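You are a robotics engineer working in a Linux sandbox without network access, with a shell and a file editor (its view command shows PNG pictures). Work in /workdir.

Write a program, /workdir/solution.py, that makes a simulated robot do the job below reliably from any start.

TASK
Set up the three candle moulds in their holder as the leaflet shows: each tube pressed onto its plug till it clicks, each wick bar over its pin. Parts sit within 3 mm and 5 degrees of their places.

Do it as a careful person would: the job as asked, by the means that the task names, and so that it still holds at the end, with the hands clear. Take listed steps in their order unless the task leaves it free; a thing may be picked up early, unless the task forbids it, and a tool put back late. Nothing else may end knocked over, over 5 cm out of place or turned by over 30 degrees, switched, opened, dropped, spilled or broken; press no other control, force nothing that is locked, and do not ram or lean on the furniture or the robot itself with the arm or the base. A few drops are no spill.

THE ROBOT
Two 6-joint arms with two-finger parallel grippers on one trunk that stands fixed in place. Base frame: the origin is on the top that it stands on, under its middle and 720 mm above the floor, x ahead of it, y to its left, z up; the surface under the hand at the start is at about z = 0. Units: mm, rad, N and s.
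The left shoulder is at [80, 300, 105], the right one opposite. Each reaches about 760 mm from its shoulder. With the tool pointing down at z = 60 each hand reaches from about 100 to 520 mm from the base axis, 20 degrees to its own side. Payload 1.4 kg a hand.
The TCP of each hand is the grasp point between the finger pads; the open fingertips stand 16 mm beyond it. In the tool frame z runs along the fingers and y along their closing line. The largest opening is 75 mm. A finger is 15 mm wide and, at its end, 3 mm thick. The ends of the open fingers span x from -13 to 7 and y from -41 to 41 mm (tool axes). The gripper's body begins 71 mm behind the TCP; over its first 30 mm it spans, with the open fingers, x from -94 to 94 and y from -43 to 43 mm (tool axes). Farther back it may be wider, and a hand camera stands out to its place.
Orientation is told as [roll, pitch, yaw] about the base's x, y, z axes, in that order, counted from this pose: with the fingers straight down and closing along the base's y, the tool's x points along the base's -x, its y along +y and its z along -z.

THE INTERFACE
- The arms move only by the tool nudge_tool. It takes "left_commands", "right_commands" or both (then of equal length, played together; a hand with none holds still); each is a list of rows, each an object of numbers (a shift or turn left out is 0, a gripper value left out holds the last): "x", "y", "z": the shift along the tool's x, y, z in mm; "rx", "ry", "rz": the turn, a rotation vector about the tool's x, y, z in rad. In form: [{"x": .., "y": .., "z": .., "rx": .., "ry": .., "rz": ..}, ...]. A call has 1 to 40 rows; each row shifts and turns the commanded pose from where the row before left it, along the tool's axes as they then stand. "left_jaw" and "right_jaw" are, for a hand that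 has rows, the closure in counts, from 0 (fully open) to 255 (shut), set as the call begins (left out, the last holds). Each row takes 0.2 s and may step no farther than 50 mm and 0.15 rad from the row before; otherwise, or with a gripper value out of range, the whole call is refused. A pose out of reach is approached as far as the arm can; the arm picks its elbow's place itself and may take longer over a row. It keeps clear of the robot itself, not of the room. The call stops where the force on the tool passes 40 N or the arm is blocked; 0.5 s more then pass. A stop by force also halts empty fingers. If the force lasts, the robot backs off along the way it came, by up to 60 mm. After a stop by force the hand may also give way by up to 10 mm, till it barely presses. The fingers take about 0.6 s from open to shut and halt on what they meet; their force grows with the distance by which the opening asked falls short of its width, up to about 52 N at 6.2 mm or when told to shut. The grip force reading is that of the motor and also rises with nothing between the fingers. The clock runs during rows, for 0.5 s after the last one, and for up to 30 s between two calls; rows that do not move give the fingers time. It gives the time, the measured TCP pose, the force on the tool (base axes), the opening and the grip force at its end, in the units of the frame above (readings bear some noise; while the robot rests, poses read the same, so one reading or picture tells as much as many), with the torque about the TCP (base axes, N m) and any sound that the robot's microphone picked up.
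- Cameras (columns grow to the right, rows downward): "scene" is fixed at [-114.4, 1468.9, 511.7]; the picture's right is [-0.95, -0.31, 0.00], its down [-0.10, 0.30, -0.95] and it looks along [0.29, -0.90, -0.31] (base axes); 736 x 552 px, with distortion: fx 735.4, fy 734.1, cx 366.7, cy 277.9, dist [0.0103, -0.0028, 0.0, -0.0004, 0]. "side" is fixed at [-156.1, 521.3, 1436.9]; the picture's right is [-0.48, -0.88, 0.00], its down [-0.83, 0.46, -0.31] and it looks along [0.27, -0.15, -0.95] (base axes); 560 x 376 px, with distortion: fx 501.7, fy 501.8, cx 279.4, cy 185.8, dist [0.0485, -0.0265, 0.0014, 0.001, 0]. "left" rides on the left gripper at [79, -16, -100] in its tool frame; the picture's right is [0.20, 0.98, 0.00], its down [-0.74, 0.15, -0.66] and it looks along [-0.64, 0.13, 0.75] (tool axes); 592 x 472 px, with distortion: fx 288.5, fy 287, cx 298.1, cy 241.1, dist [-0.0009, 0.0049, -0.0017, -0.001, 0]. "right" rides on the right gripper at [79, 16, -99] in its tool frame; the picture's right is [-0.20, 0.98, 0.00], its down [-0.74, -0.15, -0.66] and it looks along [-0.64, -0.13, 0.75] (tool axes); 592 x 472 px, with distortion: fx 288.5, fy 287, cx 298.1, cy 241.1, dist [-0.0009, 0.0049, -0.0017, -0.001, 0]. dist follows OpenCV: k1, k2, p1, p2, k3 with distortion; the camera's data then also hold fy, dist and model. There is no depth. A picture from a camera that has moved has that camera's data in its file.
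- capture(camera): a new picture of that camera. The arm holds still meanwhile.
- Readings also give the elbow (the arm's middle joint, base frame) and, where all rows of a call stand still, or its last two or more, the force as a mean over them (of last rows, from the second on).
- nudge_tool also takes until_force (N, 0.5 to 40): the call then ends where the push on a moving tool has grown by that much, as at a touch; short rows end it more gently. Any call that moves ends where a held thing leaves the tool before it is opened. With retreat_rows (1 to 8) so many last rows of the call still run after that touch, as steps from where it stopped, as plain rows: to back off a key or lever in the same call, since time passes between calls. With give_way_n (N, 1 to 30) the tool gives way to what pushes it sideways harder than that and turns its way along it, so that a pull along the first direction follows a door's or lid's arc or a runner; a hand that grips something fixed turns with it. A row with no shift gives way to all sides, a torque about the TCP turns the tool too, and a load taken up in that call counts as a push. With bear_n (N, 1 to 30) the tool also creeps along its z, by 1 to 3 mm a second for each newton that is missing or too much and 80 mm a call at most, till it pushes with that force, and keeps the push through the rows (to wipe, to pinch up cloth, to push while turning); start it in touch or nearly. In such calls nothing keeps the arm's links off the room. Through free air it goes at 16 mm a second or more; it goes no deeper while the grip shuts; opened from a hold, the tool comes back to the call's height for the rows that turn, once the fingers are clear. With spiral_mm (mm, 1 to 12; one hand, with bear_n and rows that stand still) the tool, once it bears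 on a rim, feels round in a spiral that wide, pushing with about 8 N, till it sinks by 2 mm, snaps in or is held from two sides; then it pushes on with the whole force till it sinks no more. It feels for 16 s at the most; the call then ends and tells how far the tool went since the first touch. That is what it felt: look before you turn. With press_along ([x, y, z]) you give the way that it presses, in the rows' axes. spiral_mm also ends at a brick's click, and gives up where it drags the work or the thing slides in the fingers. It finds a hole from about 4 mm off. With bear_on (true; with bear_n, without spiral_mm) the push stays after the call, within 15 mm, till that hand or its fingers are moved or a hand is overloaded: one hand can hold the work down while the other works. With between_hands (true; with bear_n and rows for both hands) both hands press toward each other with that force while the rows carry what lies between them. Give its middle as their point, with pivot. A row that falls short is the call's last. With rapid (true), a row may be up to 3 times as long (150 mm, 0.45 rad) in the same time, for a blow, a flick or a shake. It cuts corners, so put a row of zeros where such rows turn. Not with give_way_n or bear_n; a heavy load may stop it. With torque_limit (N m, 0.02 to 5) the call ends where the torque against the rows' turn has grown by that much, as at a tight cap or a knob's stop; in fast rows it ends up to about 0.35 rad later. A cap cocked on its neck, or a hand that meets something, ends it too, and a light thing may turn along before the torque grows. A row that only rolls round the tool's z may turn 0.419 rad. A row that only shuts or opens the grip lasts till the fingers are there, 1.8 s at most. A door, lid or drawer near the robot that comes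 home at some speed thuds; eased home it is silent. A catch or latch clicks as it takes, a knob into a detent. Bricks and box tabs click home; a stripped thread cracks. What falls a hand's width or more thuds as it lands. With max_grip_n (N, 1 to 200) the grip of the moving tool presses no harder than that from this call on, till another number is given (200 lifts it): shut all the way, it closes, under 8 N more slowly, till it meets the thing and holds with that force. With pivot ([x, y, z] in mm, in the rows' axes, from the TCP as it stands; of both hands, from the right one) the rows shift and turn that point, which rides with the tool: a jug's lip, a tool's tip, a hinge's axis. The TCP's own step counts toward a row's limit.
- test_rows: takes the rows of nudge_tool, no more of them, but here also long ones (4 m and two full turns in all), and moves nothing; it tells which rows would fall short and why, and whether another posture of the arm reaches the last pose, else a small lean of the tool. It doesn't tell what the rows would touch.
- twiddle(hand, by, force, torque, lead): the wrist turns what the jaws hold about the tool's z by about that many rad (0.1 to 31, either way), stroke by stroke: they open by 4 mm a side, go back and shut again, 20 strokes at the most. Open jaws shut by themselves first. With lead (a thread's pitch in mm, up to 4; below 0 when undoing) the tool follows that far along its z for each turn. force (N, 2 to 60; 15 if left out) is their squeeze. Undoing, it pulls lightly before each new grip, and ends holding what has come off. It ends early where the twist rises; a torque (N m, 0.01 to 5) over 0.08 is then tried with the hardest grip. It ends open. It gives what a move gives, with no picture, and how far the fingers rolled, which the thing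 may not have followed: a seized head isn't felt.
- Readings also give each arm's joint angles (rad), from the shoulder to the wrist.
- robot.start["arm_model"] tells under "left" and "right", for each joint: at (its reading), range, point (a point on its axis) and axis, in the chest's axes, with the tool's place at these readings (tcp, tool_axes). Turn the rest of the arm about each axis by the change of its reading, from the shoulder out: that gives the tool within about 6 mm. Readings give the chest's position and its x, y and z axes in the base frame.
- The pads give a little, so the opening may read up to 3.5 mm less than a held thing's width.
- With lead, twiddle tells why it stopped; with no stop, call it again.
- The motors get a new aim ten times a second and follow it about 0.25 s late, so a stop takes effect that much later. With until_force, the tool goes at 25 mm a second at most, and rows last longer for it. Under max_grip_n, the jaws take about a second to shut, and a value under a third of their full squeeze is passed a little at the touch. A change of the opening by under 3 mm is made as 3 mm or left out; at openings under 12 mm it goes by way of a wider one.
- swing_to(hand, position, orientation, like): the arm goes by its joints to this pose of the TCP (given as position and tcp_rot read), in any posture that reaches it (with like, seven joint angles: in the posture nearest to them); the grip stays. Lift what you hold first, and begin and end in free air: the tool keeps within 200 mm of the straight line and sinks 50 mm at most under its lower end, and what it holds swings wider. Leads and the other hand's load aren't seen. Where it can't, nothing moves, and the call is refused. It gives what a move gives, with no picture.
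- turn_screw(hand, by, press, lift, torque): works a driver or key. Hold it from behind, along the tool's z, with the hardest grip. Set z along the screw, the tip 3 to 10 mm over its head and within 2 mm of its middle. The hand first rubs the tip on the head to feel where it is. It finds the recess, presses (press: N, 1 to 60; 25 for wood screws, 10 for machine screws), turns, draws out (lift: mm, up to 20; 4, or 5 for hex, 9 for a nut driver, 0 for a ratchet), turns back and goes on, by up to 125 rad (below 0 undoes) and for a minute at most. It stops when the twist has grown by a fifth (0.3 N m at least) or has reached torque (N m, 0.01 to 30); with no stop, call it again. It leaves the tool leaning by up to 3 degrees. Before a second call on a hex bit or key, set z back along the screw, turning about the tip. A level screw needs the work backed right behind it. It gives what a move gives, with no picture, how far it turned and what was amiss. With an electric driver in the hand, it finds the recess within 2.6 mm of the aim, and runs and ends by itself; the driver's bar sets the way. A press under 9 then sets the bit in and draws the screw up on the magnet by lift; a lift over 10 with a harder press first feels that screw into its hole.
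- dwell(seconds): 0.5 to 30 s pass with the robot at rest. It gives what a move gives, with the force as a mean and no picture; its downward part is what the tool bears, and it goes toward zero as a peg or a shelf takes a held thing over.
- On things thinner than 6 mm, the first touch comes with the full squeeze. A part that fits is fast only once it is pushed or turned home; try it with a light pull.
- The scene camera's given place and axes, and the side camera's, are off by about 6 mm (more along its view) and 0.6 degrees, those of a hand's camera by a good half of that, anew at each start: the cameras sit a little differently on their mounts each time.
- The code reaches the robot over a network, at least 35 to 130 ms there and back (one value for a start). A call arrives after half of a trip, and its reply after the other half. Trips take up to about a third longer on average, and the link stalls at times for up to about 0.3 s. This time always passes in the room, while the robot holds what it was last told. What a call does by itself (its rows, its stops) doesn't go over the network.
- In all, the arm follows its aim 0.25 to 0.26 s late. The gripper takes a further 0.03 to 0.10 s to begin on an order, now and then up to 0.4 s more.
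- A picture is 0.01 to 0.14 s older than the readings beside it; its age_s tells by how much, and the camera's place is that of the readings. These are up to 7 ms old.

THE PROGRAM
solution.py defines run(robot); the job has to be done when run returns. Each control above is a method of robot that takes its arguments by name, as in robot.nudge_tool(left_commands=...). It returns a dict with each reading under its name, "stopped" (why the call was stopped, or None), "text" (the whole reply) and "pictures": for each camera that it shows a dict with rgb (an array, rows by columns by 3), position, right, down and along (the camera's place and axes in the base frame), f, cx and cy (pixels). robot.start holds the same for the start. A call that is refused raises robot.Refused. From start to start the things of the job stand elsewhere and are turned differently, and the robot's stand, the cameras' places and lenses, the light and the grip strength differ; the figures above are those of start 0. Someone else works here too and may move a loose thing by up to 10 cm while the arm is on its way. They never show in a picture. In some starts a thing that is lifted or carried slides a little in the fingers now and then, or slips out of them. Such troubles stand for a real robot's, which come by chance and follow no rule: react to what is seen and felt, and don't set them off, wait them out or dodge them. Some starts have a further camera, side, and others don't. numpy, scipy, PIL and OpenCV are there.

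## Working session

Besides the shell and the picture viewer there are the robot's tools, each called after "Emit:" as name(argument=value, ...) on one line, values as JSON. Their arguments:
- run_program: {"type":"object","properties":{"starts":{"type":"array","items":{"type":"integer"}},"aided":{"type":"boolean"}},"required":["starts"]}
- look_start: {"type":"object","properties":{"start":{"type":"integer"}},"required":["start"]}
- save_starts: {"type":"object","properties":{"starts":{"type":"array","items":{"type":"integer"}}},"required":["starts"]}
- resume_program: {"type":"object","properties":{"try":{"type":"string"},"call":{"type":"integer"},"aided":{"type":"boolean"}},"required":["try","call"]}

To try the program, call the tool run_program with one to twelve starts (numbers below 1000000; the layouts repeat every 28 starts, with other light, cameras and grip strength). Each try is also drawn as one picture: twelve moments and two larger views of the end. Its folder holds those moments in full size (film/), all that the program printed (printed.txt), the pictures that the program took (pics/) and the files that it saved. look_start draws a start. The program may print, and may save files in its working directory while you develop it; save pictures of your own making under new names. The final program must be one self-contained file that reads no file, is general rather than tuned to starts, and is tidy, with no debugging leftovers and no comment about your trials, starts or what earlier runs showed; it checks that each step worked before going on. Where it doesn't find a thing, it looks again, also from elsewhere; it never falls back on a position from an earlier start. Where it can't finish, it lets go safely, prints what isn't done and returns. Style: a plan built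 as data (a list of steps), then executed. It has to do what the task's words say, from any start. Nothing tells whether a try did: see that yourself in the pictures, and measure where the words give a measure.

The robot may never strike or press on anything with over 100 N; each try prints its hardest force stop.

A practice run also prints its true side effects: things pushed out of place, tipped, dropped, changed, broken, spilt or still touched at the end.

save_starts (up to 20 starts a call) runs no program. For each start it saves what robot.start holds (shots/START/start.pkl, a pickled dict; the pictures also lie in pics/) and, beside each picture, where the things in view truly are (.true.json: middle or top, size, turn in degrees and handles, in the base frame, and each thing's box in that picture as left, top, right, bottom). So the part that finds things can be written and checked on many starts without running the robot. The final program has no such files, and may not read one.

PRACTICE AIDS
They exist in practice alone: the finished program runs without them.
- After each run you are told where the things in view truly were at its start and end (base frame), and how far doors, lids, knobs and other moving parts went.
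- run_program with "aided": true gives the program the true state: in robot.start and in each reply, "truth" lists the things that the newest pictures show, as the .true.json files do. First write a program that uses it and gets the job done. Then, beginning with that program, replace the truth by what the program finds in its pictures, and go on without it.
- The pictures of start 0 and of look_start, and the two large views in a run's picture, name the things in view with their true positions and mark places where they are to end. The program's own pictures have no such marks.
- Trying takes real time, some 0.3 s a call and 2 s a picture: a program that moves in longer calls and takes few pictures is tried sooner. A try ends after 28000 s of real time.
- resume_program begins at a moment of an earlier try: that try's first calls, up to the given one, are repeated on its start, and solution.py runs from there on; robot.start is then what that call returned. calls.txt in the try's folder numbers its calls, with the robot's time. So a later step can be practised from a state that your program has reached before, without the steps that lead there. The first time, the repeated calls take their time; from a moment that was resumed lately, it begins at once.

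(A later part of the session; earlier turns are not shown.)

Emit:
run_program(starts=[6,10,3,4,7,36])

```text
start 6: the program ran to its end; ended at 1036 s after 487 calls; force stops 0; side effects: none; picture: runs/016_start6/film.png
truly, at the start (base frame, mm): slim mould plug middle [234.0, 207.0, 84.0], turned 12.0 degrees; short wick bar middle [351.0, -494.0, 9.0], turned -108.0 degrees; middle mould plug middle [183.0, 123.0, 69.0], turned -69.0 degrees; middle wick bar middle [178.0, -427.0, 9.0], turned -70.0 degrees; stout mould plug middle [412.0, -123.0, 54.0], turned -124.0 degrees; long wick bar middle [271.0, -21.0, 9.0], turned -73.0 degrees; slim mould tube middle [415.0, -297.0, 18.0], turned 58.0 degrees; middle mould tube middle [189.0, -269.0, 23.0], turned -118.0 degrees; stout mould tube middle [222.0, -654.0, 27.0], turned -106.0 degrees; leaflet middle [593.0, -114.0, 133.0], turned -91.0 degrees
truly, at the end (base frame, mm): slim mould plug middle [279.0, -171.0, 98.0], turned -76.0 degrees; short wick bar middle [280.0, -171.0, 160.0], turned -91.0 degrees; middle mould plug middle [279.0, -255.0, 83.0], turned -144.0 degrees; middle wick bar middle [279.0, -254.0, 130.0], turned -90.0 degrees; stout mould plug middle [279.0, -344.0, 68.0], turned -27.0 degrees; long wick bar middle [280.0, -344.0, 100.0], turned 90.0 degrees; slim mould tube middle [279.0, -171.0, 92.0], turned -171.0 degrees; middle mould tube middle [279.0, -255.0, 77.0], turned 71.0 degrees; stout mould tube middle [279.0, -344.0, 62.0], turned 33.0 degrees; flower block middle [225.0, 835.0, 9.0], turned -90.0 degrees
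.06]
    inspect middle bar [('middle bar', 0.87), ('short bar', 0.73)] [ 0.22 -1.97]
433 move middle bar right w 64.0 hold [-0.   -2.59 21.66] 15 from [ 179.65 -428.3     0.  ] to [ 281.16 -254.88  123.  ] True (16, 16)
    see middle bar 0.77 90 [-0.14  1.11  0.41  0.19 -0.19  0.3 ]
    see middle bar 0.79 92 [ 0.11 -0.06 -0.02  0.13 -0.11  0.11]
    opening 63.0 grip 57.0
    held middle bar 0.66 57 [ 0.69 -0.01 -0.4  -0.24 -1.59 -0.05]
    held middle bar 0.69 59 [ 0.34  0.08  1.8  -0.13  0.32 -0.02]
    held middle bar 0.69 60 [-0.28 -0.03  0.41  0.08  0.67 -0.15]
    see middle tube 0.88 190 [-1.72  0.51  0.75 -0.1   0.18 -0.  ]
    hover [ 0.03 -0.33 28.78]
451    tap [0 0] [ 1.03  0.03 18.58] entry 24.0 [ 1.6 -0.6  2.5]
    down [ 0.67 -1.74  3.  ] [2.8 0.8 1.7]
    see middle tube 0.82 141 [-1.68  0.38  1.26 -0.01  0.08  0.  ]
    see middle bar 0.75 84 [ 0.69  0.13  0.17  0.1  -0.53  0.77]
  check middle bar [ 0.13 -0.69  0.17 -0.53 -0.1   0.77]
    inspect short bar [('short bar', 0.85)] [-0.61  1.04]
457 move short bar right w 54.0 hold [-0.   -4.23 21.06] 25 from [ 351.68 -494.62    0.  ] to [ 281.07 -169.88  153.  ] True (15, 15)
    see short bar 0.79 89 [ 0.64  1.51 -0.73 -0.04 -0.12  0.51]
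    see short bar 0.8 90 [ 0.67  0.15  0.33 -0.01 -0.18 -0.17]
    opening 53.1 grip 56.9
    held short bar 0.67 57 [ 0.56  0.07 -0.04 -0.1   0.45 -0.03]
    held short bar 0.64 53 [-0.85 -0.07  0.97  0.08  0.56 -0.29]
    held short bar 0.66 55 [ 0.3   0.11 -0.38 -0.16  0.02 -0.06]
    see slim tube 0.93 145 [-1.29 -0.54  1.13  0.12  0.07 -0.  ]
    hover [ 0.92 -3.96 29.52]
477    tap [0 0] [ 0.91 -0.92 18.95] entry 24.0 [2.1 0.8 1.8]
    down [ 1.22 -2.31  2.21] [2.7 1.  2. ]
    see slim tube 0.83 98 [-1.28 -0.63  1.17  0.13  0.14  0.  ]
    see short bar 0.75 82 [ 0.86 -0.03  0.67  0.28 -0.04 -0.7 ]
  check short bar [-0.03 -0.86  0.67 -0.04 -0.28 -0.7 ]
    see stout tube 0.84 143 [-1.55  0.08  0.22  0.08  0.25  0.  ]
    see long bar 0.92 93 [-0.04 -0.33 -0.82 -0.75  0.39  0.09]
  check long bar [-0.33  0.03 -0.82  0.39  0.75  0.08]
    see middle tube 0.78 135 [-1.64  0.2   1.15  0.01  0.1   0.  ]
    see middle bar 0.81 85 [ 0.46  0.11  0.54 -0.1  -0.56  0.66]
  check middle bar [ 0.11 -0.46  0.54 -0.56  0.1   0.66]
    see slim tube 0.82 130 [-2.63  0.78  1.68  0.18  0.21  0.  ]
    see short bar 0.83 95 [ 1.1  -0.27  0.22 -0.71  0.03 -1.57]
  check short bar [-0.27 -1.1   0.22  0.02  0.7  -1.57]
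The three moulds are set up.
calls 488 cpu 109

start 10: the program ran to its end; ended at 882 s after 448 calls; force stops 0; side effects: none; picture: runs/016_start10/film.png
truly, at the start (base frame, mm): slim mould plug middle [239.0, 341.0, 84.0], turned -170.0 degrees; short wick bar middle [291.0, 2.0, 9.0], turned -61.0 degrees; middle mould plug middle [285.0, 574.0, 69.0], turned 113.0 degrees; middle wick bar middle [465.0, 241.0, 9.0], turned -33.0 degrees; stout mould plug middle [292.0, 459.0, 54.0], turned -174.0 degrees; long wick bar middle [152.0, 415.0, 9.0], turned 120.0 degrees; slim mould tube middle [460.0, 39.0, 18.0], turned -138.0 degrees; middle mould tube middle [196.0, 159.0, 23.0], turned -165.0 degrees; stout mould tube middle [199.0, -190.0, 27.0], turned 129.0 degrees
truly, at the end (base frame, mm): 
, ('middle tube', 0.58), ('slim tube', 0.45)] [-0.08 -0.91]
384 move stout tube right w 56.0 hold [-2.88  0.    7.78] 46 from [174.31 -63.42  28.  ] to [332.1  107.12  62.  ] True (23, 23)
    see stout tube 0.89 159 [ 0.49  0.05  2.87  0.75  1.28 -0.19]
    see stout tube 0.93 99 [-0.6   0.45 -0.32  0.21  0.36  0.23]
    opening 55.1 grip 50.5
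    held stout tube 1.0 63 [ 0.34  0.18  0.49 -0.07  0.23  0.06]
    held stout tube 1.0 63 [-0.04 -0.1   0.04  0.03 -0.33 -0.02]
    held stout tube 0.98 62 [ 0.04 -0.01 -0.27 -0.02 -0.49  0.02]
    see stout plug 0.83 105 [-1.21 -0.35 -0.31  0.06  0.18 -0.05]
    hover [-0.45 -0.96  7.73]
407    tap [0 0] [ 0.13 -1.3   1.1 ] entry 10.0 [ 1.6  3.  -0.1]
408    press 4 [-0.24 -1.34 -0.66 -0.68  0.18  0.19] [1.3 1.1 6.8] 
409    press 8 [-1.94 -1.55 -2.22 -0.97  0.26  0.27] [ 0.1 -1.3  8.4] 
410    press 12 [-3.39 -3.16 -4.02 -1.36  0.54  0.28] [-0.1 -0.6 12.5] 
411    press 16 [-4.68 -3.04 -5.11 -1.58  0.65  0.29] [ 1.  -0.5 16.7] 
412    press 20 [-5.46 -5.06 -8.38 -1.96  0.99  0.33] [ 0.8  0.1 19.6] 
   [call 412 stopped: clock: 774.0
left_position: [156.9, 467.3, 239.8]
left_tcp_rot: [0.0, -0.462, 1.053]
left_ft_force: [-0.1, -0.2, 0.9]
left_torque: [-0.01, 0.03, 0.0]
left_opening: 26.5
left_gripper_force: 0.1
left_joint angles: [-1.045, -0.433, 0.0, 1.705, 1.408, 1.573, 0.007]
left_elbow: [13.8, 221.0, 344.9]
right]
413 Trouble in the step "press the stout tube onto its plug": the right arm was stopped: stopped in row 4 (right hand): the arm was blocked; the commanded pose is now the measured one
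    held stout tube 0.95 40 [ 0.04 -0.06  0.25 -0.11 -0.26  0.12]
    held stout tube 0.98 62 [-0.11  0.07  0.02  0.01  0.   -0.01]
    inspect stout tube [('stout tube', 0.42)] [ 12.52 -12.13]
   missing ['stout tube']
   missing ['stout tube']
   missing ['stout tube']
   missing ['stout tube']
   missing ['stout tube']
   missing ['stout tube']
441 move stout tube right w 56.0 hold [-2.    0.    8.46] 30 from [ 397.81 -152.1    35.  ] to [332.1  107.12  62.  ] True (14, 14)
    see stout tube 0.56 99 [ 7.23  5.22  7.05 -0.82 -0.73  0.  ]
448 Trouble in the step "press the stout tube onto its plug": the stout tube has moved
Not done: press the stout tube onto its plug; press the middle tube onto its plug; press the slim tube onto its plug; lay the long bar over its pin; lay the middle bar over its pin; lay the short bar over its pin; check the stout mould; check the middle mould; check the slim mould
calls 449 cpu 81

start 3: the program ran to its end; ended at 1166 s after 568 calls; force stops 0; side effects: none; picture: runs/016_start3/film.png
truly, at the start (base frame, mm): slim mould plug middle [472.0, 138.0, 84.0], turned -25.0 degrees; short wick bar middle [489.0, 64.0, 9.0], turned -98.0 degrees; middle mould plug middle [691.0, -77.0, 69.0], turned -43.0 degrees; middle wick bar middle [368.0, 115.0, 9.0], turned -97.0 degrees; stout mould plug middle [481.0, -141.0, 54.0], turned 153.0 degrees; long wick bar middle [214.0, -141.0, 9.0], turned 132.0 degrees; slim mould tube middle [118.0, -138.0, 18.0], turned 118.0 degrees; middle mould tube middle [344.0, -156.0, 23.0], turned -57.0 degrees; stout mould tube middle [263.0, 180.0, 27.0], turned -104.0 degrees; leaflet middle [584.0, -352.0, 133.0], turned -175.0 degrees
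truly, at the end (base frame, mm): slim mould plug middle [647.0, -116.0, 84.0], turned -120.0 degrees; short wick bar middle [489.0, 64.0, 9.0], turned -98.0 degrees; middle mould plug middle [395.0, -29.0, 83.0], turned -27.0 degrees; middle wick bar middle [368.0, 115.0, 9.0], turned -97.0 degrees; stout mould plug middle [305.0, -29.0, 68.0], turned 153.0 degrees; long wick bar middle [214.0, -141.0, 9.0], turned 132.0 degrees; slim mould tube middle [647.0, -116.0, 78.0], turned -169.0 degrees; middle mould tube middle [395.0, -29.0, 77.0], turned 169.0 degrees; stout mould tube middle [305.0, -29.0, 62.0], turned -100.0 degrees; leaflet middle [584.0, -352.0, 133.0], turned -175.0 degrees
ed in row 4 (right hand): the arm was blocked; the commanded pose is now the measured one
    held slim tube 0.98 52 [-0.05  0.03 -0.45  0.03 -0.01 -0.03]
    held slim tube 0.85 45 [ 0.05 -0.12  0.02 -0.   -0.13  0.02]
    inspect slim tube [('slim tube', 0.76)] [6.42 1.62]
462 move slim tube right w 36.0 hold [-2.88  0.    7.78] 46 from [ 650.81 -118.02   65.  ] to [480.99 -31.63  92.  ] True (32, 32)
    see slim tube 0.68 73 [-4.12  0.94  0.2  -0.23  0.02  0.  ]
    see slim tube 0.69 73 [ 1.43 -2.47  0.06 -0.05  0.14  0.  ]
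    opening 34.8 grip 56.4
    held slim tube 0.93 41 [-10.12  -0.02  -8.51  -0.58   0.    -0.04]
477 Trouble in the step "press the slim tube onto its plug": the slim tube cannot be put down as it is held
    held slim tube 0.93 41 [ 0.05  0.06 -0.35  0.02  0.01 -0.02]
    held slim tube 0.91 40 [-0.2   0.03 -0.1   0.08  0.26 -0.08]
    inspect slim tube [('slim tube', 0.59), ('slim tube', 0.35)] [29.24 -4.07]
   missing ['slim tube']
   missing ['slim tube']
   missing ['slim tube']
   missing ['slim tube']
   missing ['slim tube']
   missing ['slim tube']
   missing ['slim tube']
   missing ['slim tube']
   missing ['slim tube']
   missing ['slim tube']
   missing ['slim tube']
   missing ['slim tube']
   missing ['slim tube']
   missing ['slim tube']
523 Trouble in the step "press the slim tube onto its plug": not found: slim tube
   missing ['slim tube']
   missing ['slim tube']
   missing ['slim tube']
   missing ['slim tube']
    inspect slim tube [('slim tube', 0.81)] [ 0.99 -2.62]
533 move slim tube right w 36.0 hold [-3.24  0.   27.35] 54 from [ 658.08 -121.62   65.  ] to [480.99 -31.63  92.  ] True (33, 33)
    see slim tube 0.41 44 [ 7.    6.41  1.69 -0.29 -0.4   0.  ]
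539 Trouble in the step "press the slim tube onto its plug": the slim tube is not seen where it should be
   missing ['slim tube']
   missing ['slim tube']
   missing ['slim tube']
   missing ['slim tube']
   missing ['slim tube']
   missing ['slim tube']
   missing ['slim tube']
   missing ['slim tube']
   missing ['slim tube']
   missing ['slim tube']
   missing ['slim tube']
   missing ['slim tube']
   missing ['slim tube']
   missing ['slim tube']
568 Trouble in the step "press the slim tube onto its plug": not found: slim tube
Not done: press the slim tube onto its plug; lay the long bar over its pin; lay the middle bar over its pin; lay the short bar over its pin; check the stout mould; check the middle mould; check the slim mould
calls 569 cpu 143

start 4: the program ran to its end; ended at 958 s after 477 calls; force stops 0; side effects: none; picture: runs/016_start4/film.png
truly, at the start (base frame, mm): slim mould plug middle [522.0, 232.0, 84.0], turned -51.0 degrees; short wick bar middle [85.0, 123.0, 9.0], turned -15.0 degrees; middle mould plug middle [692.0, 373.0, 69.0], turned 131.0 degrees; middle wick bar middle [142.0, 199.0, 9.0], turned 67.0 degrees; stout mould plug middle [605.0, 326.0, 54.0], turned 175.0 degrees; long wick bar middle [267.0, 235.0, 9.0], turned -161.0 degrees; slim mould tube middle [399.0, 119.0, 18.0], turned -138.0 degrees; middle mould tube middle [292.0, -6.0, 23.0], turned 150.0 degrees; stout mould tube middle [188.0, -89.0, 27.0], turned -7.0 degrees; leaflet middle [703.0, 111.0, 133.0], turned -126.0 degrees
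truly, at the end (base frame, mm): slim mould plug middle [431.0, 247.0, 98.0], turned 0.0 degrees; short wick bar middle [430.0, 247.0, 160.0], turned 45.0 degrees; middle mould plug middle [372.0, 187.0, 83.0], turned 26.0 degrees; middle wick bar middle [372.0, 188.0, 130.0], turned -135.0 degrees; stout mould plug middle [307.0, 125.0, 68.0], turned -29.0 degrees; long wick bar middle [307.0, 125.0, 100.0], turned -135.0 degrees; slim mould tube middle [431.0, 247.0, 92.0], turned 79.0 degrees; middle mould tube middle [372.0, 187.0, 77.0], turned -125.0 degrees; stout mould tube middle [307.0, 125.0, 62.0], turned -16.0 degrees
 -0.02]
    inspect middle bar [('middle bar', 0.89), ('short bar', 0.69)] [-1.08  1.15]
427 move middle bar left w 64.0 hold [-0.   -2.59 21.66] 15 from [320.06 382.68   0.  ] to [372.8  187.69 123.  ] True (16, 16)
    see middle bar 0.8 94 [ 0.63 -1.62 -0.05 -0.22 -0.06  0.35]
    see middle bar 0.79 93 [ 0.06 -1.28 -0.19 -0.16  0.04 -0.21]
    opening 63.1 grip 58.0
    held middle bar 0.71 62 [ 0.65 -0.1  -0.81 -0.05 -0.82  0.19]
    held middle bar 0.74 67 [-0.02 -0.01  0.05 -0.49  0.44  0.1 ]
    held middle bar 0.69 59 [-0.4  -0.01  0.39  0.09  0.3   0.05]
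    see middle tube 0.96 205 [ 0.8   0.14  0.16  0.08  0.27 -0.  ]
    hover [ 0.01 -0.42 28.44]
442    tap [0 0] [ 0.11  0.29 17.36] entry 24.0 [ 3.2 -2.6  1.5]
    down [-0.94 -0.36  0.96] [ 0.6 -0.3  0.3]
    see middle tube 0.95 160 [ 0.29  0.17  0.54  0.12  0.24 -0.  ]
    see middle bar 0.81 92 [-0.38  0.43  0.68 -0.67 -0.46 -0.  ]
  check middle bar [ 0.03  0.57  0.68 -0.8   0.15 -0.  ]
    inspect short bar [('short bar', 0.95)] [ 2.62 -1.79]
448 move short bar left w 14.0 hold [-5.    0.   23.66] 30 from [ 88.16 121.52   0.  ] to [432.75 247.94 153.  ] True (19, 19)
    see short bar 0.86 102 [ 0.32  0.2   0.18 -0.13 -0.06 -0.88]
    see short bar 0.92 108 [ 0.83 -0.09  0.25 -0.09 -0.01  0.33]
    opening 13.0 grip 58.1
    held short bar 0.85 57 [ 0.67  0.22 -0.14  0.25 -0.29  0.1 ]
    held short bar 0.9 60 [-0.04 -0.03  0.   -0.06  0.27 -0.03]
    held short bar 0.87 58 [ 0.17 -0.02 -0.22  0.11  0.06 -0.17]
    see slim tube 0.97 118 [-0.42  1.2   0.45  0.05  0.16 -0.  ]
    hover [ 2.21 -0.46 31.21]
466    tap [0 0] [-0.39  0.29 17.78] entry 24.0 [ 4.  -1.1  2.3]
    down [-0.23 -0.63  0.89] [ 3.4 -1.   2.3]
    see slim tube 0.91 109 [-0.1   0.09 -0.15  0.1  -0.05  0.  ]
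    see short bar 0.89 92 [-0.67  0.44  0.89 -0.03 -0.06  0.37]
  check short bar [-0.16  0.78  0.89 -0.06 -0.02  0.37]
    see stout tube 0.93 182 [-1.33  0.68  0.54 -0.27  0.24 -0.  ]
    see long bar 0.99 116 [-0.56  0.45  0.73  0.25 -0.02 -0.42]
  check long bar [-0.09  0.72  0.73  0.17 -0.19 -0.42]
    see middle tube 0.94 160 [ 0.45  0.17  0.04  0.14  0.21 -0.  ]
    see middle bar 0.83 87 [-0.38  0.49  0.74 -0.71 -0.59 -0.16]
  check middle bar [ 0.08  0.62  0.73 -0.91  0.09 -0.16]
    see slim tube 0.82 133 [-0.46  1.13  0.28 -0.03  0.01  0.  ]
    see short bar 0.86 93 [-0.84  1.43 -0.26  0.77  0.21  0.43]
  check short bar [ 0.42  1.61 -0.26  0.7  -0.4   0.43]
The three moulds are set up.
calls 478 cpu 97

start 7: the program ran to its end; ended at 808 s after 415 calls; force stops 0; side effects: none; picture: runs/016_start7/film.png
truly, at the start (base frame, mm): slim mould plug middle [503.0, 221.0, 84.0], turned 140.0 degrees; short wick bar middle [68.0, 92.0, 9.0], turned -124.0 degrees; middle mould plug middle [251.0, 362.0, 69.0], turned -16.0 degrees; middle wick bar middle [389.0, 88.0, 9.0], turned -97.0 degrees; stout mould plug middle [537.0, 295.0, 54.0], turned 136.0 degrees; long wick bar middle [421.0, 160.0, 9.0], turned 165.0 degrees; slim mould tube middle [125.0, 203.0, 18.0], turned 63.0 degrees; middle mould tube middle [75.0, -98.0, 23.0], turned -3.0 degrees; stout mould tube middle [226.0, 5.0, 28.0], turned -62.0 degrees; leaflet middle [587.0, 41.0, 133.0], turned -136.0 degrees
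truly, at the end (base frame, mm): slim mould plug middle [325.0, 213.0, 98.0], turned 77.0 degrees; short wick bar middle [324.0, 213.0, 160.0], turned -135.0 degrees; middle mould plug middle [265.0, 153.0, 83.0], turned -19.0 degrees; middle wick bar middle [265.0, 153.0, 130.0], turned -135.0 degrees; stout mould plug middle [202.0, 89.0, 68.0], turned -9.0 degrees; long wick bar middle [201.0, 89.0, 100.0], turned -135.0 degrees; slim mould tube middle [325.0, 213.0, 92.0], turned 143.0 degrees; middle mould tube middle [265.0, 153.0, 77.0], turned 70.0 degrees; stout mould tube middle [202.0, 89.0, 62.0], turned -28.0 degrees
 -0.37 -0.45]
    see middle bar 0.78 91 [ 0.59  0.87 -0.38 -0.1  -0.4   0.32]
    opening 63.0 grip 57.3
    held middle bar 0.67 57 [-1.21 -0.05  0.34  0.08  1.56  0.1 ]
    held middle bar 0.68 58 [ 0.7   0.03 -0.57 -0.03 -0.7   0.07]
    held middle bar 0.67 57 [ 0.07 -0.01 -0.08 -0.01 -0.06  0.09]
    see middle tube 0.94 205 [-1.51  0.89  0.51  0.28  0.01 -0.  ]
    hover [-0.25  0.69 28.9 ]
378    tap [0 0] [-0.22  1.36 18.56] entry 24.0 [ 2.2 -2.2  1.4]
    down [0.01 0.7  2.  ] [ 1.7 -0.9  1.6]
    see middle tube 0.9 151 [-0.81  1.98  1.33  0.26 -0.08  0.  ]
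    see middle bar 0.77 88 [ 0.32 -0.19  0.48 -0.55 -0.12 -0.08]
  check middle bar [ 0.1  -0.36  0.49 -0.47  0.3  -0.08]
    inspect short bar [('short bar', 0.84)] [ 3.23 -4.26]
384 move short bar left w 54.0 hold [-0.   -3.42 21.4 ] 20 from [71.24 90.8   0.  ] to [327.26 213.44 153.  ] True (19, 19)
385 Trouble in the step "lay the short bar over its pin": the left arm was stopped: out of reach
    inspect short bar [('short bar', 0.83)] [0.34 2.11]
387 move short bar left w 54.0 hold [-0.   -3.42 21.4 ] 20 from [71.57 92.9   0.  ] to [327.26 213.44 153.  ] True (18, 18)
    see short bar 0.8 90 [-1.2   0.76  1.54 -0.16 -0.18 -0.08]
    see short bar 0.79 89 [ 1.23 -0.35 -0.05 -0.08 -0.16  0.28]
    opening 53.1 grip 56.7
    held short bar 0.68 58 [ 0.87  0.02 -0.67  0.03  0.16 -0.05]
    held short bar 0.65 55 [-0.09  0.01  0.11  0.01  0.09 -0.01]
    held short bar 0.66 56 [-0.1   0.01  0.17  0.08 -0.27 -0.07]
    see slim tube 0.91 187 [-1.42  1.14  0.98  0.01 -0.02  0.  ]
    hover [ 0.03 -0.39 29.75]
405    tap [0 0] [-0.34 -0.33 18.51] entry 24.0 [ 2.8 -1.6  1.9]
    down [ 0.42 -0.49  1.9 ] [ 2.2 -0.8  2.2]
    see slim tube 0.88 140 [-0.91  1.71  0.79  0.07 -0.01  0.  ]
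    see short bar 0.77 82 [-0.51  0.01  0.73  0.07  0.36 -0.74]
  check short bar [-0.35  0.37  0.73  0.3   0.21 -0.74]
    see stout tube 0.86 161 [-1.77  0.48  0.94 -0.07 -0.14  0.  ]
    see long bar 0.68 80 [-1.05  0.23  0.16  1.61  2.09  0.46]
  check long bar [-0.58  0.9   0.16  2.61  0.34  0.46]
    see middle tube 0.86 144 [-0.64  2.08  1.38  0.21 -0.01 -0.  ]
    see middle bar 0.87 107 [ 0.31 -0.09  0.55  0.06 -0.93  0.72]
  check middle bar [ 0.16 -0.28  0.55 -0.61 -0.7   0.72]
    see slim tube 0.9 139 [-1.64  1.72  1.17  0.03 -0.08 -0.  ]
    see short bar 0.77 85 [ 0.99  0.08 -0.57 -0.32 -0.35 -0.11]
  check short bar [ 0.75 -0.64 -0.57 -0.48 -0.03 -0.11]
The three moulds are set up.
calls 416 cpu 75

start 36: the program ran to its end; ended at 818 s after 399 calls; force stops 0; side effects: none; picture: runs/016_start36/film.png
truly, at the start (base frame, mm): slim mould plug middle [757.0, -38.0, 84.0], turned -39.0 degrees; short wick bar middle [364.0, -180.0, 9.0], turned -110.0 degrees; middle mould plug middle [487.0, 145.0, 69.0], turned 54.0 degrees; middle wick bar middle [166.0, 40.0, 9.0], turned 25.0 degrees; stout mould plug middle [633.0, 120.0, 54.0], turned 53.0 degrees; long wick bar middle [31.0, -152.0, 9.0], turned -98.0 degrees; slim mould tube middle [114.0, -79.0, 18.0], turned -90.0 degrees; middle mould tube middle [-72.0, -116.0, 23.0], turned 107.0 degrees; stout mould tube middle [227.0, -142.0, 27.0], turned 12.0 degrees; leaflet middle [628.0, -276.0, 133.0], turned 169.0 degrees
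truly, at the end (base frame, mm): slim mould plug middle [379.0, -30.0, 98.0], turned -92.0 degrees; short wick bar middle [364.0, -180.0, 9.0], turned -110.0 degrees; middle mould plug middle [294.0, -30.0, 83.0], turned -17.0 degrees; middle wick bar middle [291.0, -12.0, 130.0], turned 4.0 degrees; stout mould plug middle [204.0, -30.0, 68.0], turned -30.0 degrees; long wick bar middle [203.0, -30.0, 100.0], turned -180.0 degrees; slim mould tube middle [379.0, -30.0, 92.0], turned -136.0 degrees; middle mould tube middle [294.0, -30.0, 77.0], turned -16.0 degrees; stout mould tube middle [204.0, -30.0, 62.0], turned 15.0 degrees; leaflet middle [628.0, -276.0, 133.0], turned 169.0 degrees
, 18)
    see middle bar 0.77 92 [-0.93 -1.08  0.58 -0.19 -0.08  0.03]
    see middle bar 0.76 90 [ 0.1  -0.33  0.23 -0.22 -0.05 -0.08]
    opening 63.0 grip 57.8
    held middle bar 0.57 52 [-1.1  -0.03  0.25  0.1   0.66  0.07]
    held middle bar 0.6 75 [-27.67   1.7   10.86   0.85  16.24   0.81]
    held middle bar 0.54 61 [ 9.59  1.43  1.45 -2.32  4.04 -1.6 ]
    held middle bar 0.59 67 [ 0.56 -1.52 -0.8   0.82  0.18  0.39]
    held middle bar 0.59 75 [11.2   0.67  6.9   0.54 10.95  0.46]
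    see middle tube 0.85 123 [-1.77 -0.68  0.63 -0.13  0.1   0.  ]
    hover [ 0.54  0.73 28.53]
382    tap [0 0] [-0.94 -0.66 17.7 ] entry 24.0 [0.9 0.5 2.3]
    down [-0.12  0.57  3.08] [0.4 0.  2.1]
    see middle tube 0.88 75 [-2.38 -0.97 -0.13  0.24  0.07  0.  ]
    see middle bar 0.67 82 [ 1.2   3.7   1.62  1.68  0.26 -0.98]
  check middle bar [ 1.21  3.7   1.61  1.68  0.24 -0.98]
    see middle tube 0.47 37 [-0.55 -3.75 -0.6  -0.19 -0.01  0.02]
    see middle tube 0.69 118 [-3.92 -2.09  0.18 -0.21 -0.08 -0.  ]
    see middle bar 0.49 54 [ 3.36  8.38 -9.17 -4.71  0.62  1.66]
    see middle tube 0.76 127 [-2.4  -0.65  0.66 -0.26  0.35 -0.  ]
    see middle bar 0.64 75 [ 3.27 11.04 -6.9  -3.75 -7.46  9.26]
  check middle bar [ 3.36 11.05 -6.83 -3.84 -7.49  9.21]
392 Trouble in the step "lay the middle bar over its pin": the middle bar does not sit as it should
392 move middle bar right w 64.0 hold [-0.   -3.42 21.4 ] 20 from [300.58 -20.81 113.17] to [297.27 -31.88 123.  ] True (15, 15)
    see middle bar 0.41 37 [-5.75  3.16  2.94 -1.35 -0.1   6.04]
399 Trouble in the step "lay the middle bar over its pin": the middle bar is not seen where it should be
399 Trouble in the step "lay the middle bar over its pin": there is no way to take the middle bar to its place
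399 Trouble in the step "lay the middle bar over its pin": there is no way to take the middle bar to its place
399 Trouble in the step "lay the middle bar over its pin": there is no way to take the middle bar to its place
399 Trouble in the step "lay the middle bar over its pin": there is no way to take the middle bar to its place
399 Trouble in the step "lay the middle bar over its pin": there is no way to take the middle bar to its place
399 Trouble in the step "lay the middle bar over its pin": there is no way to take the middle bar to its place
Not done: lay the middle bar over its pin; lay the short bar over its pin; check the stout mould; check the middle mould; check the slim mould
calls 400 cpu 91
```

```bash
cd /workdir && grep -v "^    see\|^    held\|^    opening\|hover\|^left_\|^right" runs/016_start10/printed.txt | cut -c1-200 | head -70
```

```text
    inspect stout plug [('stout plug', 0.9), ('middle plug', 0.69), ('slim plug', 0.46)] [-0.61 -1.31]
57 move stout plug left w 3.0 hold [ 0.  0. 52.] 10 from [293.29 461.41   0.  ] to [332.1  107.12  14.  ] True (12, 12)
74    tap [0 0] [-0.14  0.51  1.86] entry 8.0 [0.7 0.7 1.4]
    down [ 0.73 -0.33  0.46] [ 0.1 -0.1  2.7]
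  check stout plug [ 0.26 -0.95  0.24 -0.75 -0.62 -0.  ]
    inspect middle plug [('middle plug', 0.87), ('slim plug', 0.62)] [-1.02  0.96]
81 move middle plug left w 3.0 hold [ 0.  0. 82.] 10 from [285.35 576.88   0.  ] to [332.18 197.12  14.  ] True (13, 13)
99    tap [0 0] [-0.57 -0.11  2.2 ] entry 8.0 [0.4 0.2 1.3]
    down [ 0.09  0.75 -0.09] [ 2.9 -1.   1.7]
  check middle plug [ 0.21  0.24 -0.47  0.16 -0.55  0.  ]
    inspect slim plug [('slim plug', 0.87)] [-0.02 -0.63]
106 move slim plug left w 3.0 hold [  0.   0. 112.] 20 from [241.2 342.7   0. ] to [332.25 282.12  14.  ] True (14, 14)
123    tap [0 0] [ 0.44 -0.33  3.99] entry 8.0 [1.6 0.3 0.9]
    down [ 0.18  0.6  -0.51] [ 0.3 -0.7  0.9]
  check slim plug [ 0.67  0.82  0.3   0.96 -0.74  0.  ]
    inspect stout tube [('stout tube', 0.98), ('middle tube', 0.56), ('slim tube', 0.45)] [-2.94 -0.95]
130 move stout tube right w 56.0 hold [-2.88  0.    7.78] 46 from [ 197.21 -188.07   28.  ] to [332.1  107.12  62.  ] True (24, 24)
150    tap [0 0] [ 1.24 -0.18  4.63] entry 10.0 [-0.1 -0.2  1.7]
151    press 4 [-0.17 -0.61  0.   -0.4   0.28  0.03] [-0.4 -1.2  4.3] 
152    press 8 [ 0.21 -1.35 -1.16 -0.52  0.28 -0.02] [1.4 1.8 8.8] 
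153    press 12 [-0.22 -1.84 -2.52 -0.8   0.41 -0.01] [ 0.2  1.  12.3] 
154    press 16 [-1.59 -3.22 -4.43 -1.06  0.74  0.15] [ 0.2 -0.4 15.5] 
155    press 20 [-3.31 -3.71 -6.67 -1.28  0.94  0.35] [ 0.  -0.7 20. ] 
156    press 24 [ -4.48  -5.29 -10.07  -1.77   1.32   0.26] [-0.5 -1.4 21.2] snap
   [call 156 stopped: clock: 324.0
r]
157 Trouble in the step "press the stout tube onto its plug": the right arm was stopped: stopped in row 4 (right hand): the arm was blocked; the commanded pose is now the measured one
    inspect stout tube [('stout tube', 0.94), ('middle tube', 0.58), ('slim tube', 0.47)] [-4.22 -7.31]
171 move stout tube right w 56.0 hold [-2.88  0.    7.78] 46 from [173.   -68.82  28.  ] to [332.1  107.12  62.  ] True (23, 23)
194    tap [0 0] [-0.9  0.2  2.1] entry 10.0 [ 0.6  1.  -0.5]
195    press 4 [-2.54  0.24 -0.57 -0.08  0.49  0.13] [ 0.1 -0.3  6.1] 
196    press 8 [-2.56 -0.57 -2.02 -0.36  0.53  0.06] [ 0.  -0.3 11.8] 
197    press 12 [-3.16 -2.37 -3.81 -0.69  0.88  0.04] [-0.2 -0.1 13.9] 
198    press 16 [-4.18 -2.87 -5.25 -0.97  0.97  0.24] [-1.  -1.3 17.7] 
199    press 20 [-5.66 -4.84 -8.82 -1.41  1.26  0.43] [-2.8 -1.1 20.9] 
   [call 199 stopped: clock: 400.4
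ri]
200 Trouble in the step "press the stout tube onto its plug": the right arm was stopped: stopped in row 4 (right hand): the arm was blocked; the commanded pose is now the measured one
    inspect stout tube [('stout tube', 0.91), ('middle tube', 0.57), ('slim tube', 0.44)] [-0.94 -0.65]
214 move stout tube right w 56.0 hold [-2.88  0.    7.78] 46 from [175.59 -63.13  28.  ] to [332.1  107.12  62.  ] True (23, 23)
237    tap [0 0] [-2.2   0.2   1.08] entry 10.0 [3.2 3.  0.5]
238    press 4 [-2.19 -0.14 -1.46 -0.88  0.52  0.22] [-2.1 -2.   5.8] 
239    press 8 [-2.42 -0.9  -2.51 -1.11  0.57  0.33] [ 0.3  0.5 10.5] 
240    press 12 [-3.75 -1.92 -4.14 -1.51  0.8   0.23] [ 1.1  1.  14.4] 
241    press 16 [-4.94 -2.35 -5.51 -1.56  0.81  0.46] [ 1.4  2.1 18.3] 
242    press 20 [-5.93 -4.59 -8.48 -2.    1.18  0.43] [ 0.7  0.9 20.1] 
   [call 242 stopped: clock: 475.1
]
243 Trouble in the step "press the stout tube onto its plug": the right arm was stopped: stopped in row 4 (right hand): the arm was blocked; the commanded pose is now the measured one
    inspect stout tube [('stout tube', 0.97), ('middle tube', 0.55), ('slim tube', 0.42)] [ 0.04 -0.19]
257 move stout tube right w 56.0 hold [-2.88  0.    7.78] 46 from [175.05 -62.99  28.  ] to [332.1  107.12  62.  ] True (23, 23)
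280    tap [0 0] [-2.39  0.65  0.72] entry 10.0 [2.6 2.1 3.7]
281    press 4 [-2.61  0.59 -1.15 -0.75  0.43  0.26] [-2.9 -2.5  5.3] 
282    press 8 [-2.05 -0.56 -2.19 -0.92  0.55  0.16] [-0.5 -0.5  9.4] 
283    press 12 [-3.59 -2.02 -4.3  -1.43  0.72  0.28] [ 1.3  0.1 14.6] 
284    press 16 [-4.92 -2.4  -5.75 -1.71  0.85  0.57] [-1.9 -1.8 16.8] 
285    press 20 [-6.09 -4.74 -8.73 -2.09  1.13  0.46] [-2.  -2.8 19.2] 
   [call 285 stopped: clock: 550.5
]
286 Trouble in the step "press the stout tube onto its plug": the right arm was stopped: stopped in row 4 (right hand): the arm was blocked; the commanded pose is now the measured one
    inspect stout tube [('stout tube', 0.91), ('middle tube', 0.53), ('slim tube', 0.43)] [-0.24 -1.25]
300 move stout tube right w 56.0 hold [-2.88  0.    7.78] 46 from [171.82 -63.38  28.  ] to [332.1  107.12  62.  ] True (23, 23)
322    tap [0 0] [ 0.11 -0.93  1.32] entry 10.0 [2.  2.4 0.4]
323    press 4 [-0.96 -0.71 -0.95 -0.66  0.45  0.23] [-1.2 -1.   5. ] 
324    press 8 [-1.08 -1.47 -2.21 -0.83  0.49  0.21] [ 2.2  1.  11.4] 
325    press 12 [-3.09 -2.89 -4.42 -1.23  0.58  0.42] [-2.6 -2.9 12.6] 
326    press 16 [-3.92 -3.02 -5.39 -1.33  0.74  0.58] [ 1.3  1.3 17.8] 
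327    press 20 [-5.56 -4.86 -8.38 -1.72  1.02  0.59] [ 0.1 -1.4 20. ] 
   [call 327 stopped: clock: 625.4
328 Trouble in the step "press the stout tube onto its plug": the right arm was stopped: stopped in row 4 (right hand): the arm was blocked; the commanded pose is now the measured one
```

```bash
cd /workdir && grep -v "^    see\|^    held\|^    opening\|hover\|^left_\|^right\|missing" runs/016_start3/printed.txt | cut -c1-200 | sed -n 14,80p
```

```text
139 move slim plug left w 3.0 hold [  0.   0. 112.] 40 from [472.8  136.37   0.  ] to [480.99 -31.63  14.  ] True (15, 15)
159    tap [0 0] [0.71 0.56 2.79] entry 8.0 [ 4.4 -2.5  0.7]
    down [ 1.19 -0.24  0.49] [ 3.2 -1.5  4.5]
  check slim plug [-0.35  0.26  1.7   0.43 -0.18  0.  ]
    inspect stout tube [('stout tube', 0.87), ('middle tube', 0.55), ('slim tube', 0.45)] [-2.48  1.65]
167 move stout tube right w 56.0 hold [ 2.68  0.   17.97] -42 from [262.84 180.65  28.  ] to [240. 140.  35.] False (24, 12)
    inspect stout tube [('stout tube', 0.96)] [ 1.9  -0.49]
188 move stout tube left w 56.0 hold [-1.5   0.   18.71] 22 from [240.89 141.4   35.  ] to [305.99 -31.66  62.  ] True (13, 13)
205    tap [0 0] [-1.41 -0.15  5.27] entry 10.0 [-0.1 -0.2  0.9]
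206    press 4 [-2.56  0.15  0.67  0.16  0.09 -0.02] [-0.4  1.   5.3] 
207    press 8 [-2.08  0.83 -0.03  0.07  0.15  0.05] [ 0.8 -2.6  9. ] 
208    press 12 [-2.7   1.05 -1.03  0.12  0.24  0.05] [ 0.5 -1.8 12.8] 
209    press 16 [-3.31  1.3  -1.72  0.27  0.29 -0.02] [ 0.   0.1 15.8] 
210    press 20 [-2.97  1.88 -3.01  0.5   0.49  0.08] [ 0.5 -1.4 19.5] snap
211    press 24 [-5.33  3.15 -5.27  0.99  0.8  -0.15] [ 0.3  0.4 21.5] snap
  check stout tube [-0.17  0.78  0.32  0.69  0.33  0.  ]
    inspect middle tube [('middle tube', 0.87), ('slim tube', 0.51)] [-3.25  0.86]
217 move middle tube left w 46.0 hold [ 3.65  0.   31.63] -66 from [ 343.36 -157.72   23.  ] to [300. 220.  50.] False (28, 13)
   [call 229 stopped: clock: 475.5
]
230 Trouble in the step "press the middle tube onto its plug": the middle tube has slipped out of the fingers
    inspect middle tube [('middle tube', 0.66), ('slim tube', 0.54)] [-0.85 -2.97]
237 move middle tube left w 46.0 hold [3.06 0.   2.57] -50 from [ 282.54 -206.96   23.  ] to [160.  80.  50.] False (26, 11)
    inspect middle tube [('middle tube', 0.98)] [-0.18  2.91]
259 move middle tube right w 46.0 hold [-2.46  0.   23.15] 38 from [158.95  82.82  50.  ] to [395.99 -31.65  77.  ] True (15, 15)
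279    tap [0 0] [0.43 1.09 6.79] entry 10.0 [0.  0.  1.5]
280    press 4 [-0.15 -0.13 -0.25 -0.25  0.77 -0.07] [0.1 0.4 4. ] 
281    press 8 [-0.56 -0.71 -0.78 -0.5   0.82 -0.03] [-1.3 -0.8  6.2] 
282    press 12 [-0.98 -1.08 -1.84 -0.74  0.94 -0.02] [ 0.5  0.5 11.1] 
283    press 16 [-1.92 -2.3  -2.84 -1.11  1.19 -0.1 ] [-1.  -0.8 14.8] 
284    press 20 [-2.78 -3.58 -4.44 -1.33  1.53  0.02] [-1.4 -0.1 17.8] snap
285    press 24 [-4.68 -5.11 -9.96 -2.05  2.08 -0.04] [-0.1  1.  21.4] snap
  check middle tube [ 0.01  0.25  0.11  0.27 -0.12 -0.  ]
    inspect slim tube [('slim tube', 0.96)] [-0.09  1.55]
292 move slim tube right w 36.0 hold [-3.24  0.   27.35] 54 from [ 119.13 -137.82   18.  ] to [480.99 -31.63  92.  ] True (38, 38)
312    tap [0 0] [0.53 0.6  5.18] entry 10.0 [-1.3 -0.8  1.2]
313    press 4 [ 0.53 -1.39  2.59 -0.25  0.14 -0.08] [2.  1.7 4.5] 
314    press 8 [-0.23 -1.61  1.23 -0.53  0.31 -0.08] [1.7 1.2 8.9] 
315    press 12 [-0.83 -3.3  -0.97 -0.89  0.7  -0.1 ] [-0.4  0.2 11.5] 
   [call 315 stopped: clock: 629.7
316 Trouble in the step "press the slim tube onto its plug": the right arm was stopped: stopped in row 4 (right hand): the arm was blocked; the commanded pose is now the measured one
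    inspect slim tube [('slim tube', 0.96)] [-1.32  0.24]
331 move slim tube right w 36.0 hold [-2.88  0.   17.78] 46 from [ 637.37 -120.15   65.  ] to [480.99 -31.63  92.  ] True (29, 29)
354    tap [0 0] [-1.4  -0.1   4.25] entry 10.0 [ 0.5 -1.   0.9]
355    press 4 [-1.23 -0.61  1.21 -0.3   0.22  0.01] [-0.2  0.2  4. ] 
356    press 8 [-1.21 -2.    0.07 -0.56  0.3   0.  ] [ 0.4 -0.1  9.8] 
357    press 12 [-2.4  -3.99 -1.69 -0.76  0.5  -0.12] [-2.5 -0.7 11.3] 
   [call 357 stopped: clock: 699.8
ri]
358 Trouble in the step "press the slim tube onto its plug": the right arm was stopped: stopped in row 4 (right hand): the arm was blocked; the commanded pose is now the measured one
    inspect slim tube [('slim tube', 0.88)] [ 0.65 -0.64]
373 move slim tube right w 36.0 hold [-2.88  0.   17.78] 46 from [ 638.87 -121.94   65.  ] to [480.99 -31.63  92.  ] True (30, 30)
394    tap [0 0] [-1.09  0.06  8.04] entry 10.0 [1.4 0.1 2. ]
400    tap [0 0] [-0.5  -0.39  6.82] entry 10.0 [-0.1  1.1 -0.3]
401    press 4 [-1.93 -0.88 -0.22 -0.25  0.3  -0.1 ] [-3.2 -1.5  3.3] 
402    press 8 [-2.23 -1.86 -0.86 -0.52  0.41 -0.04] [-0.4  0.4  8.4] 
403    press 12 [-3.56 -3.13 -2.84 -0.75  0.73 -0.2 ] [-0.1  0.7 12.3] 
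   [call 403 stopped: clock: 777.9
rig]
404 Trouble in the step "press the slim tube onto its plug": the right arm was stopped: stopped in row 4 (right hand): the arm was blocked; the commanded pose is now the measured one
    inspect slim tube [('slim tube', 0.95)] [ 1.08 -1.44]
419 move slim tube right w 36.0 hold [-2.88  0.   17.78] 46 from [ 640.31 -122.37   65.  ] to [480.99 -31.63  92.  ] True (30, 30)
442    tap [0 0] [-0.16 -1.23  1.55] entry 10.0 [2.6 0.9 2.8]
443    press 4 [-0.37 -1.75  0.74 -0.44  0.08 -0.12] [4.2 2.6 6.9] 
444    press 8 [-1.57 -0.96 -0.08 -0.65  0.04  0.12] [ 4.8  1.5 10.2] 
445    press 12 [-2.16 -4.08 -1.9  -0.91  0.43 -0.04] [ 0.5  0.5 13.1] 
446    press 16 [-3.15 -5.26 -4.33 -1.13  0.53 -0.07] [ 1.6  2.  17. ] snap
```

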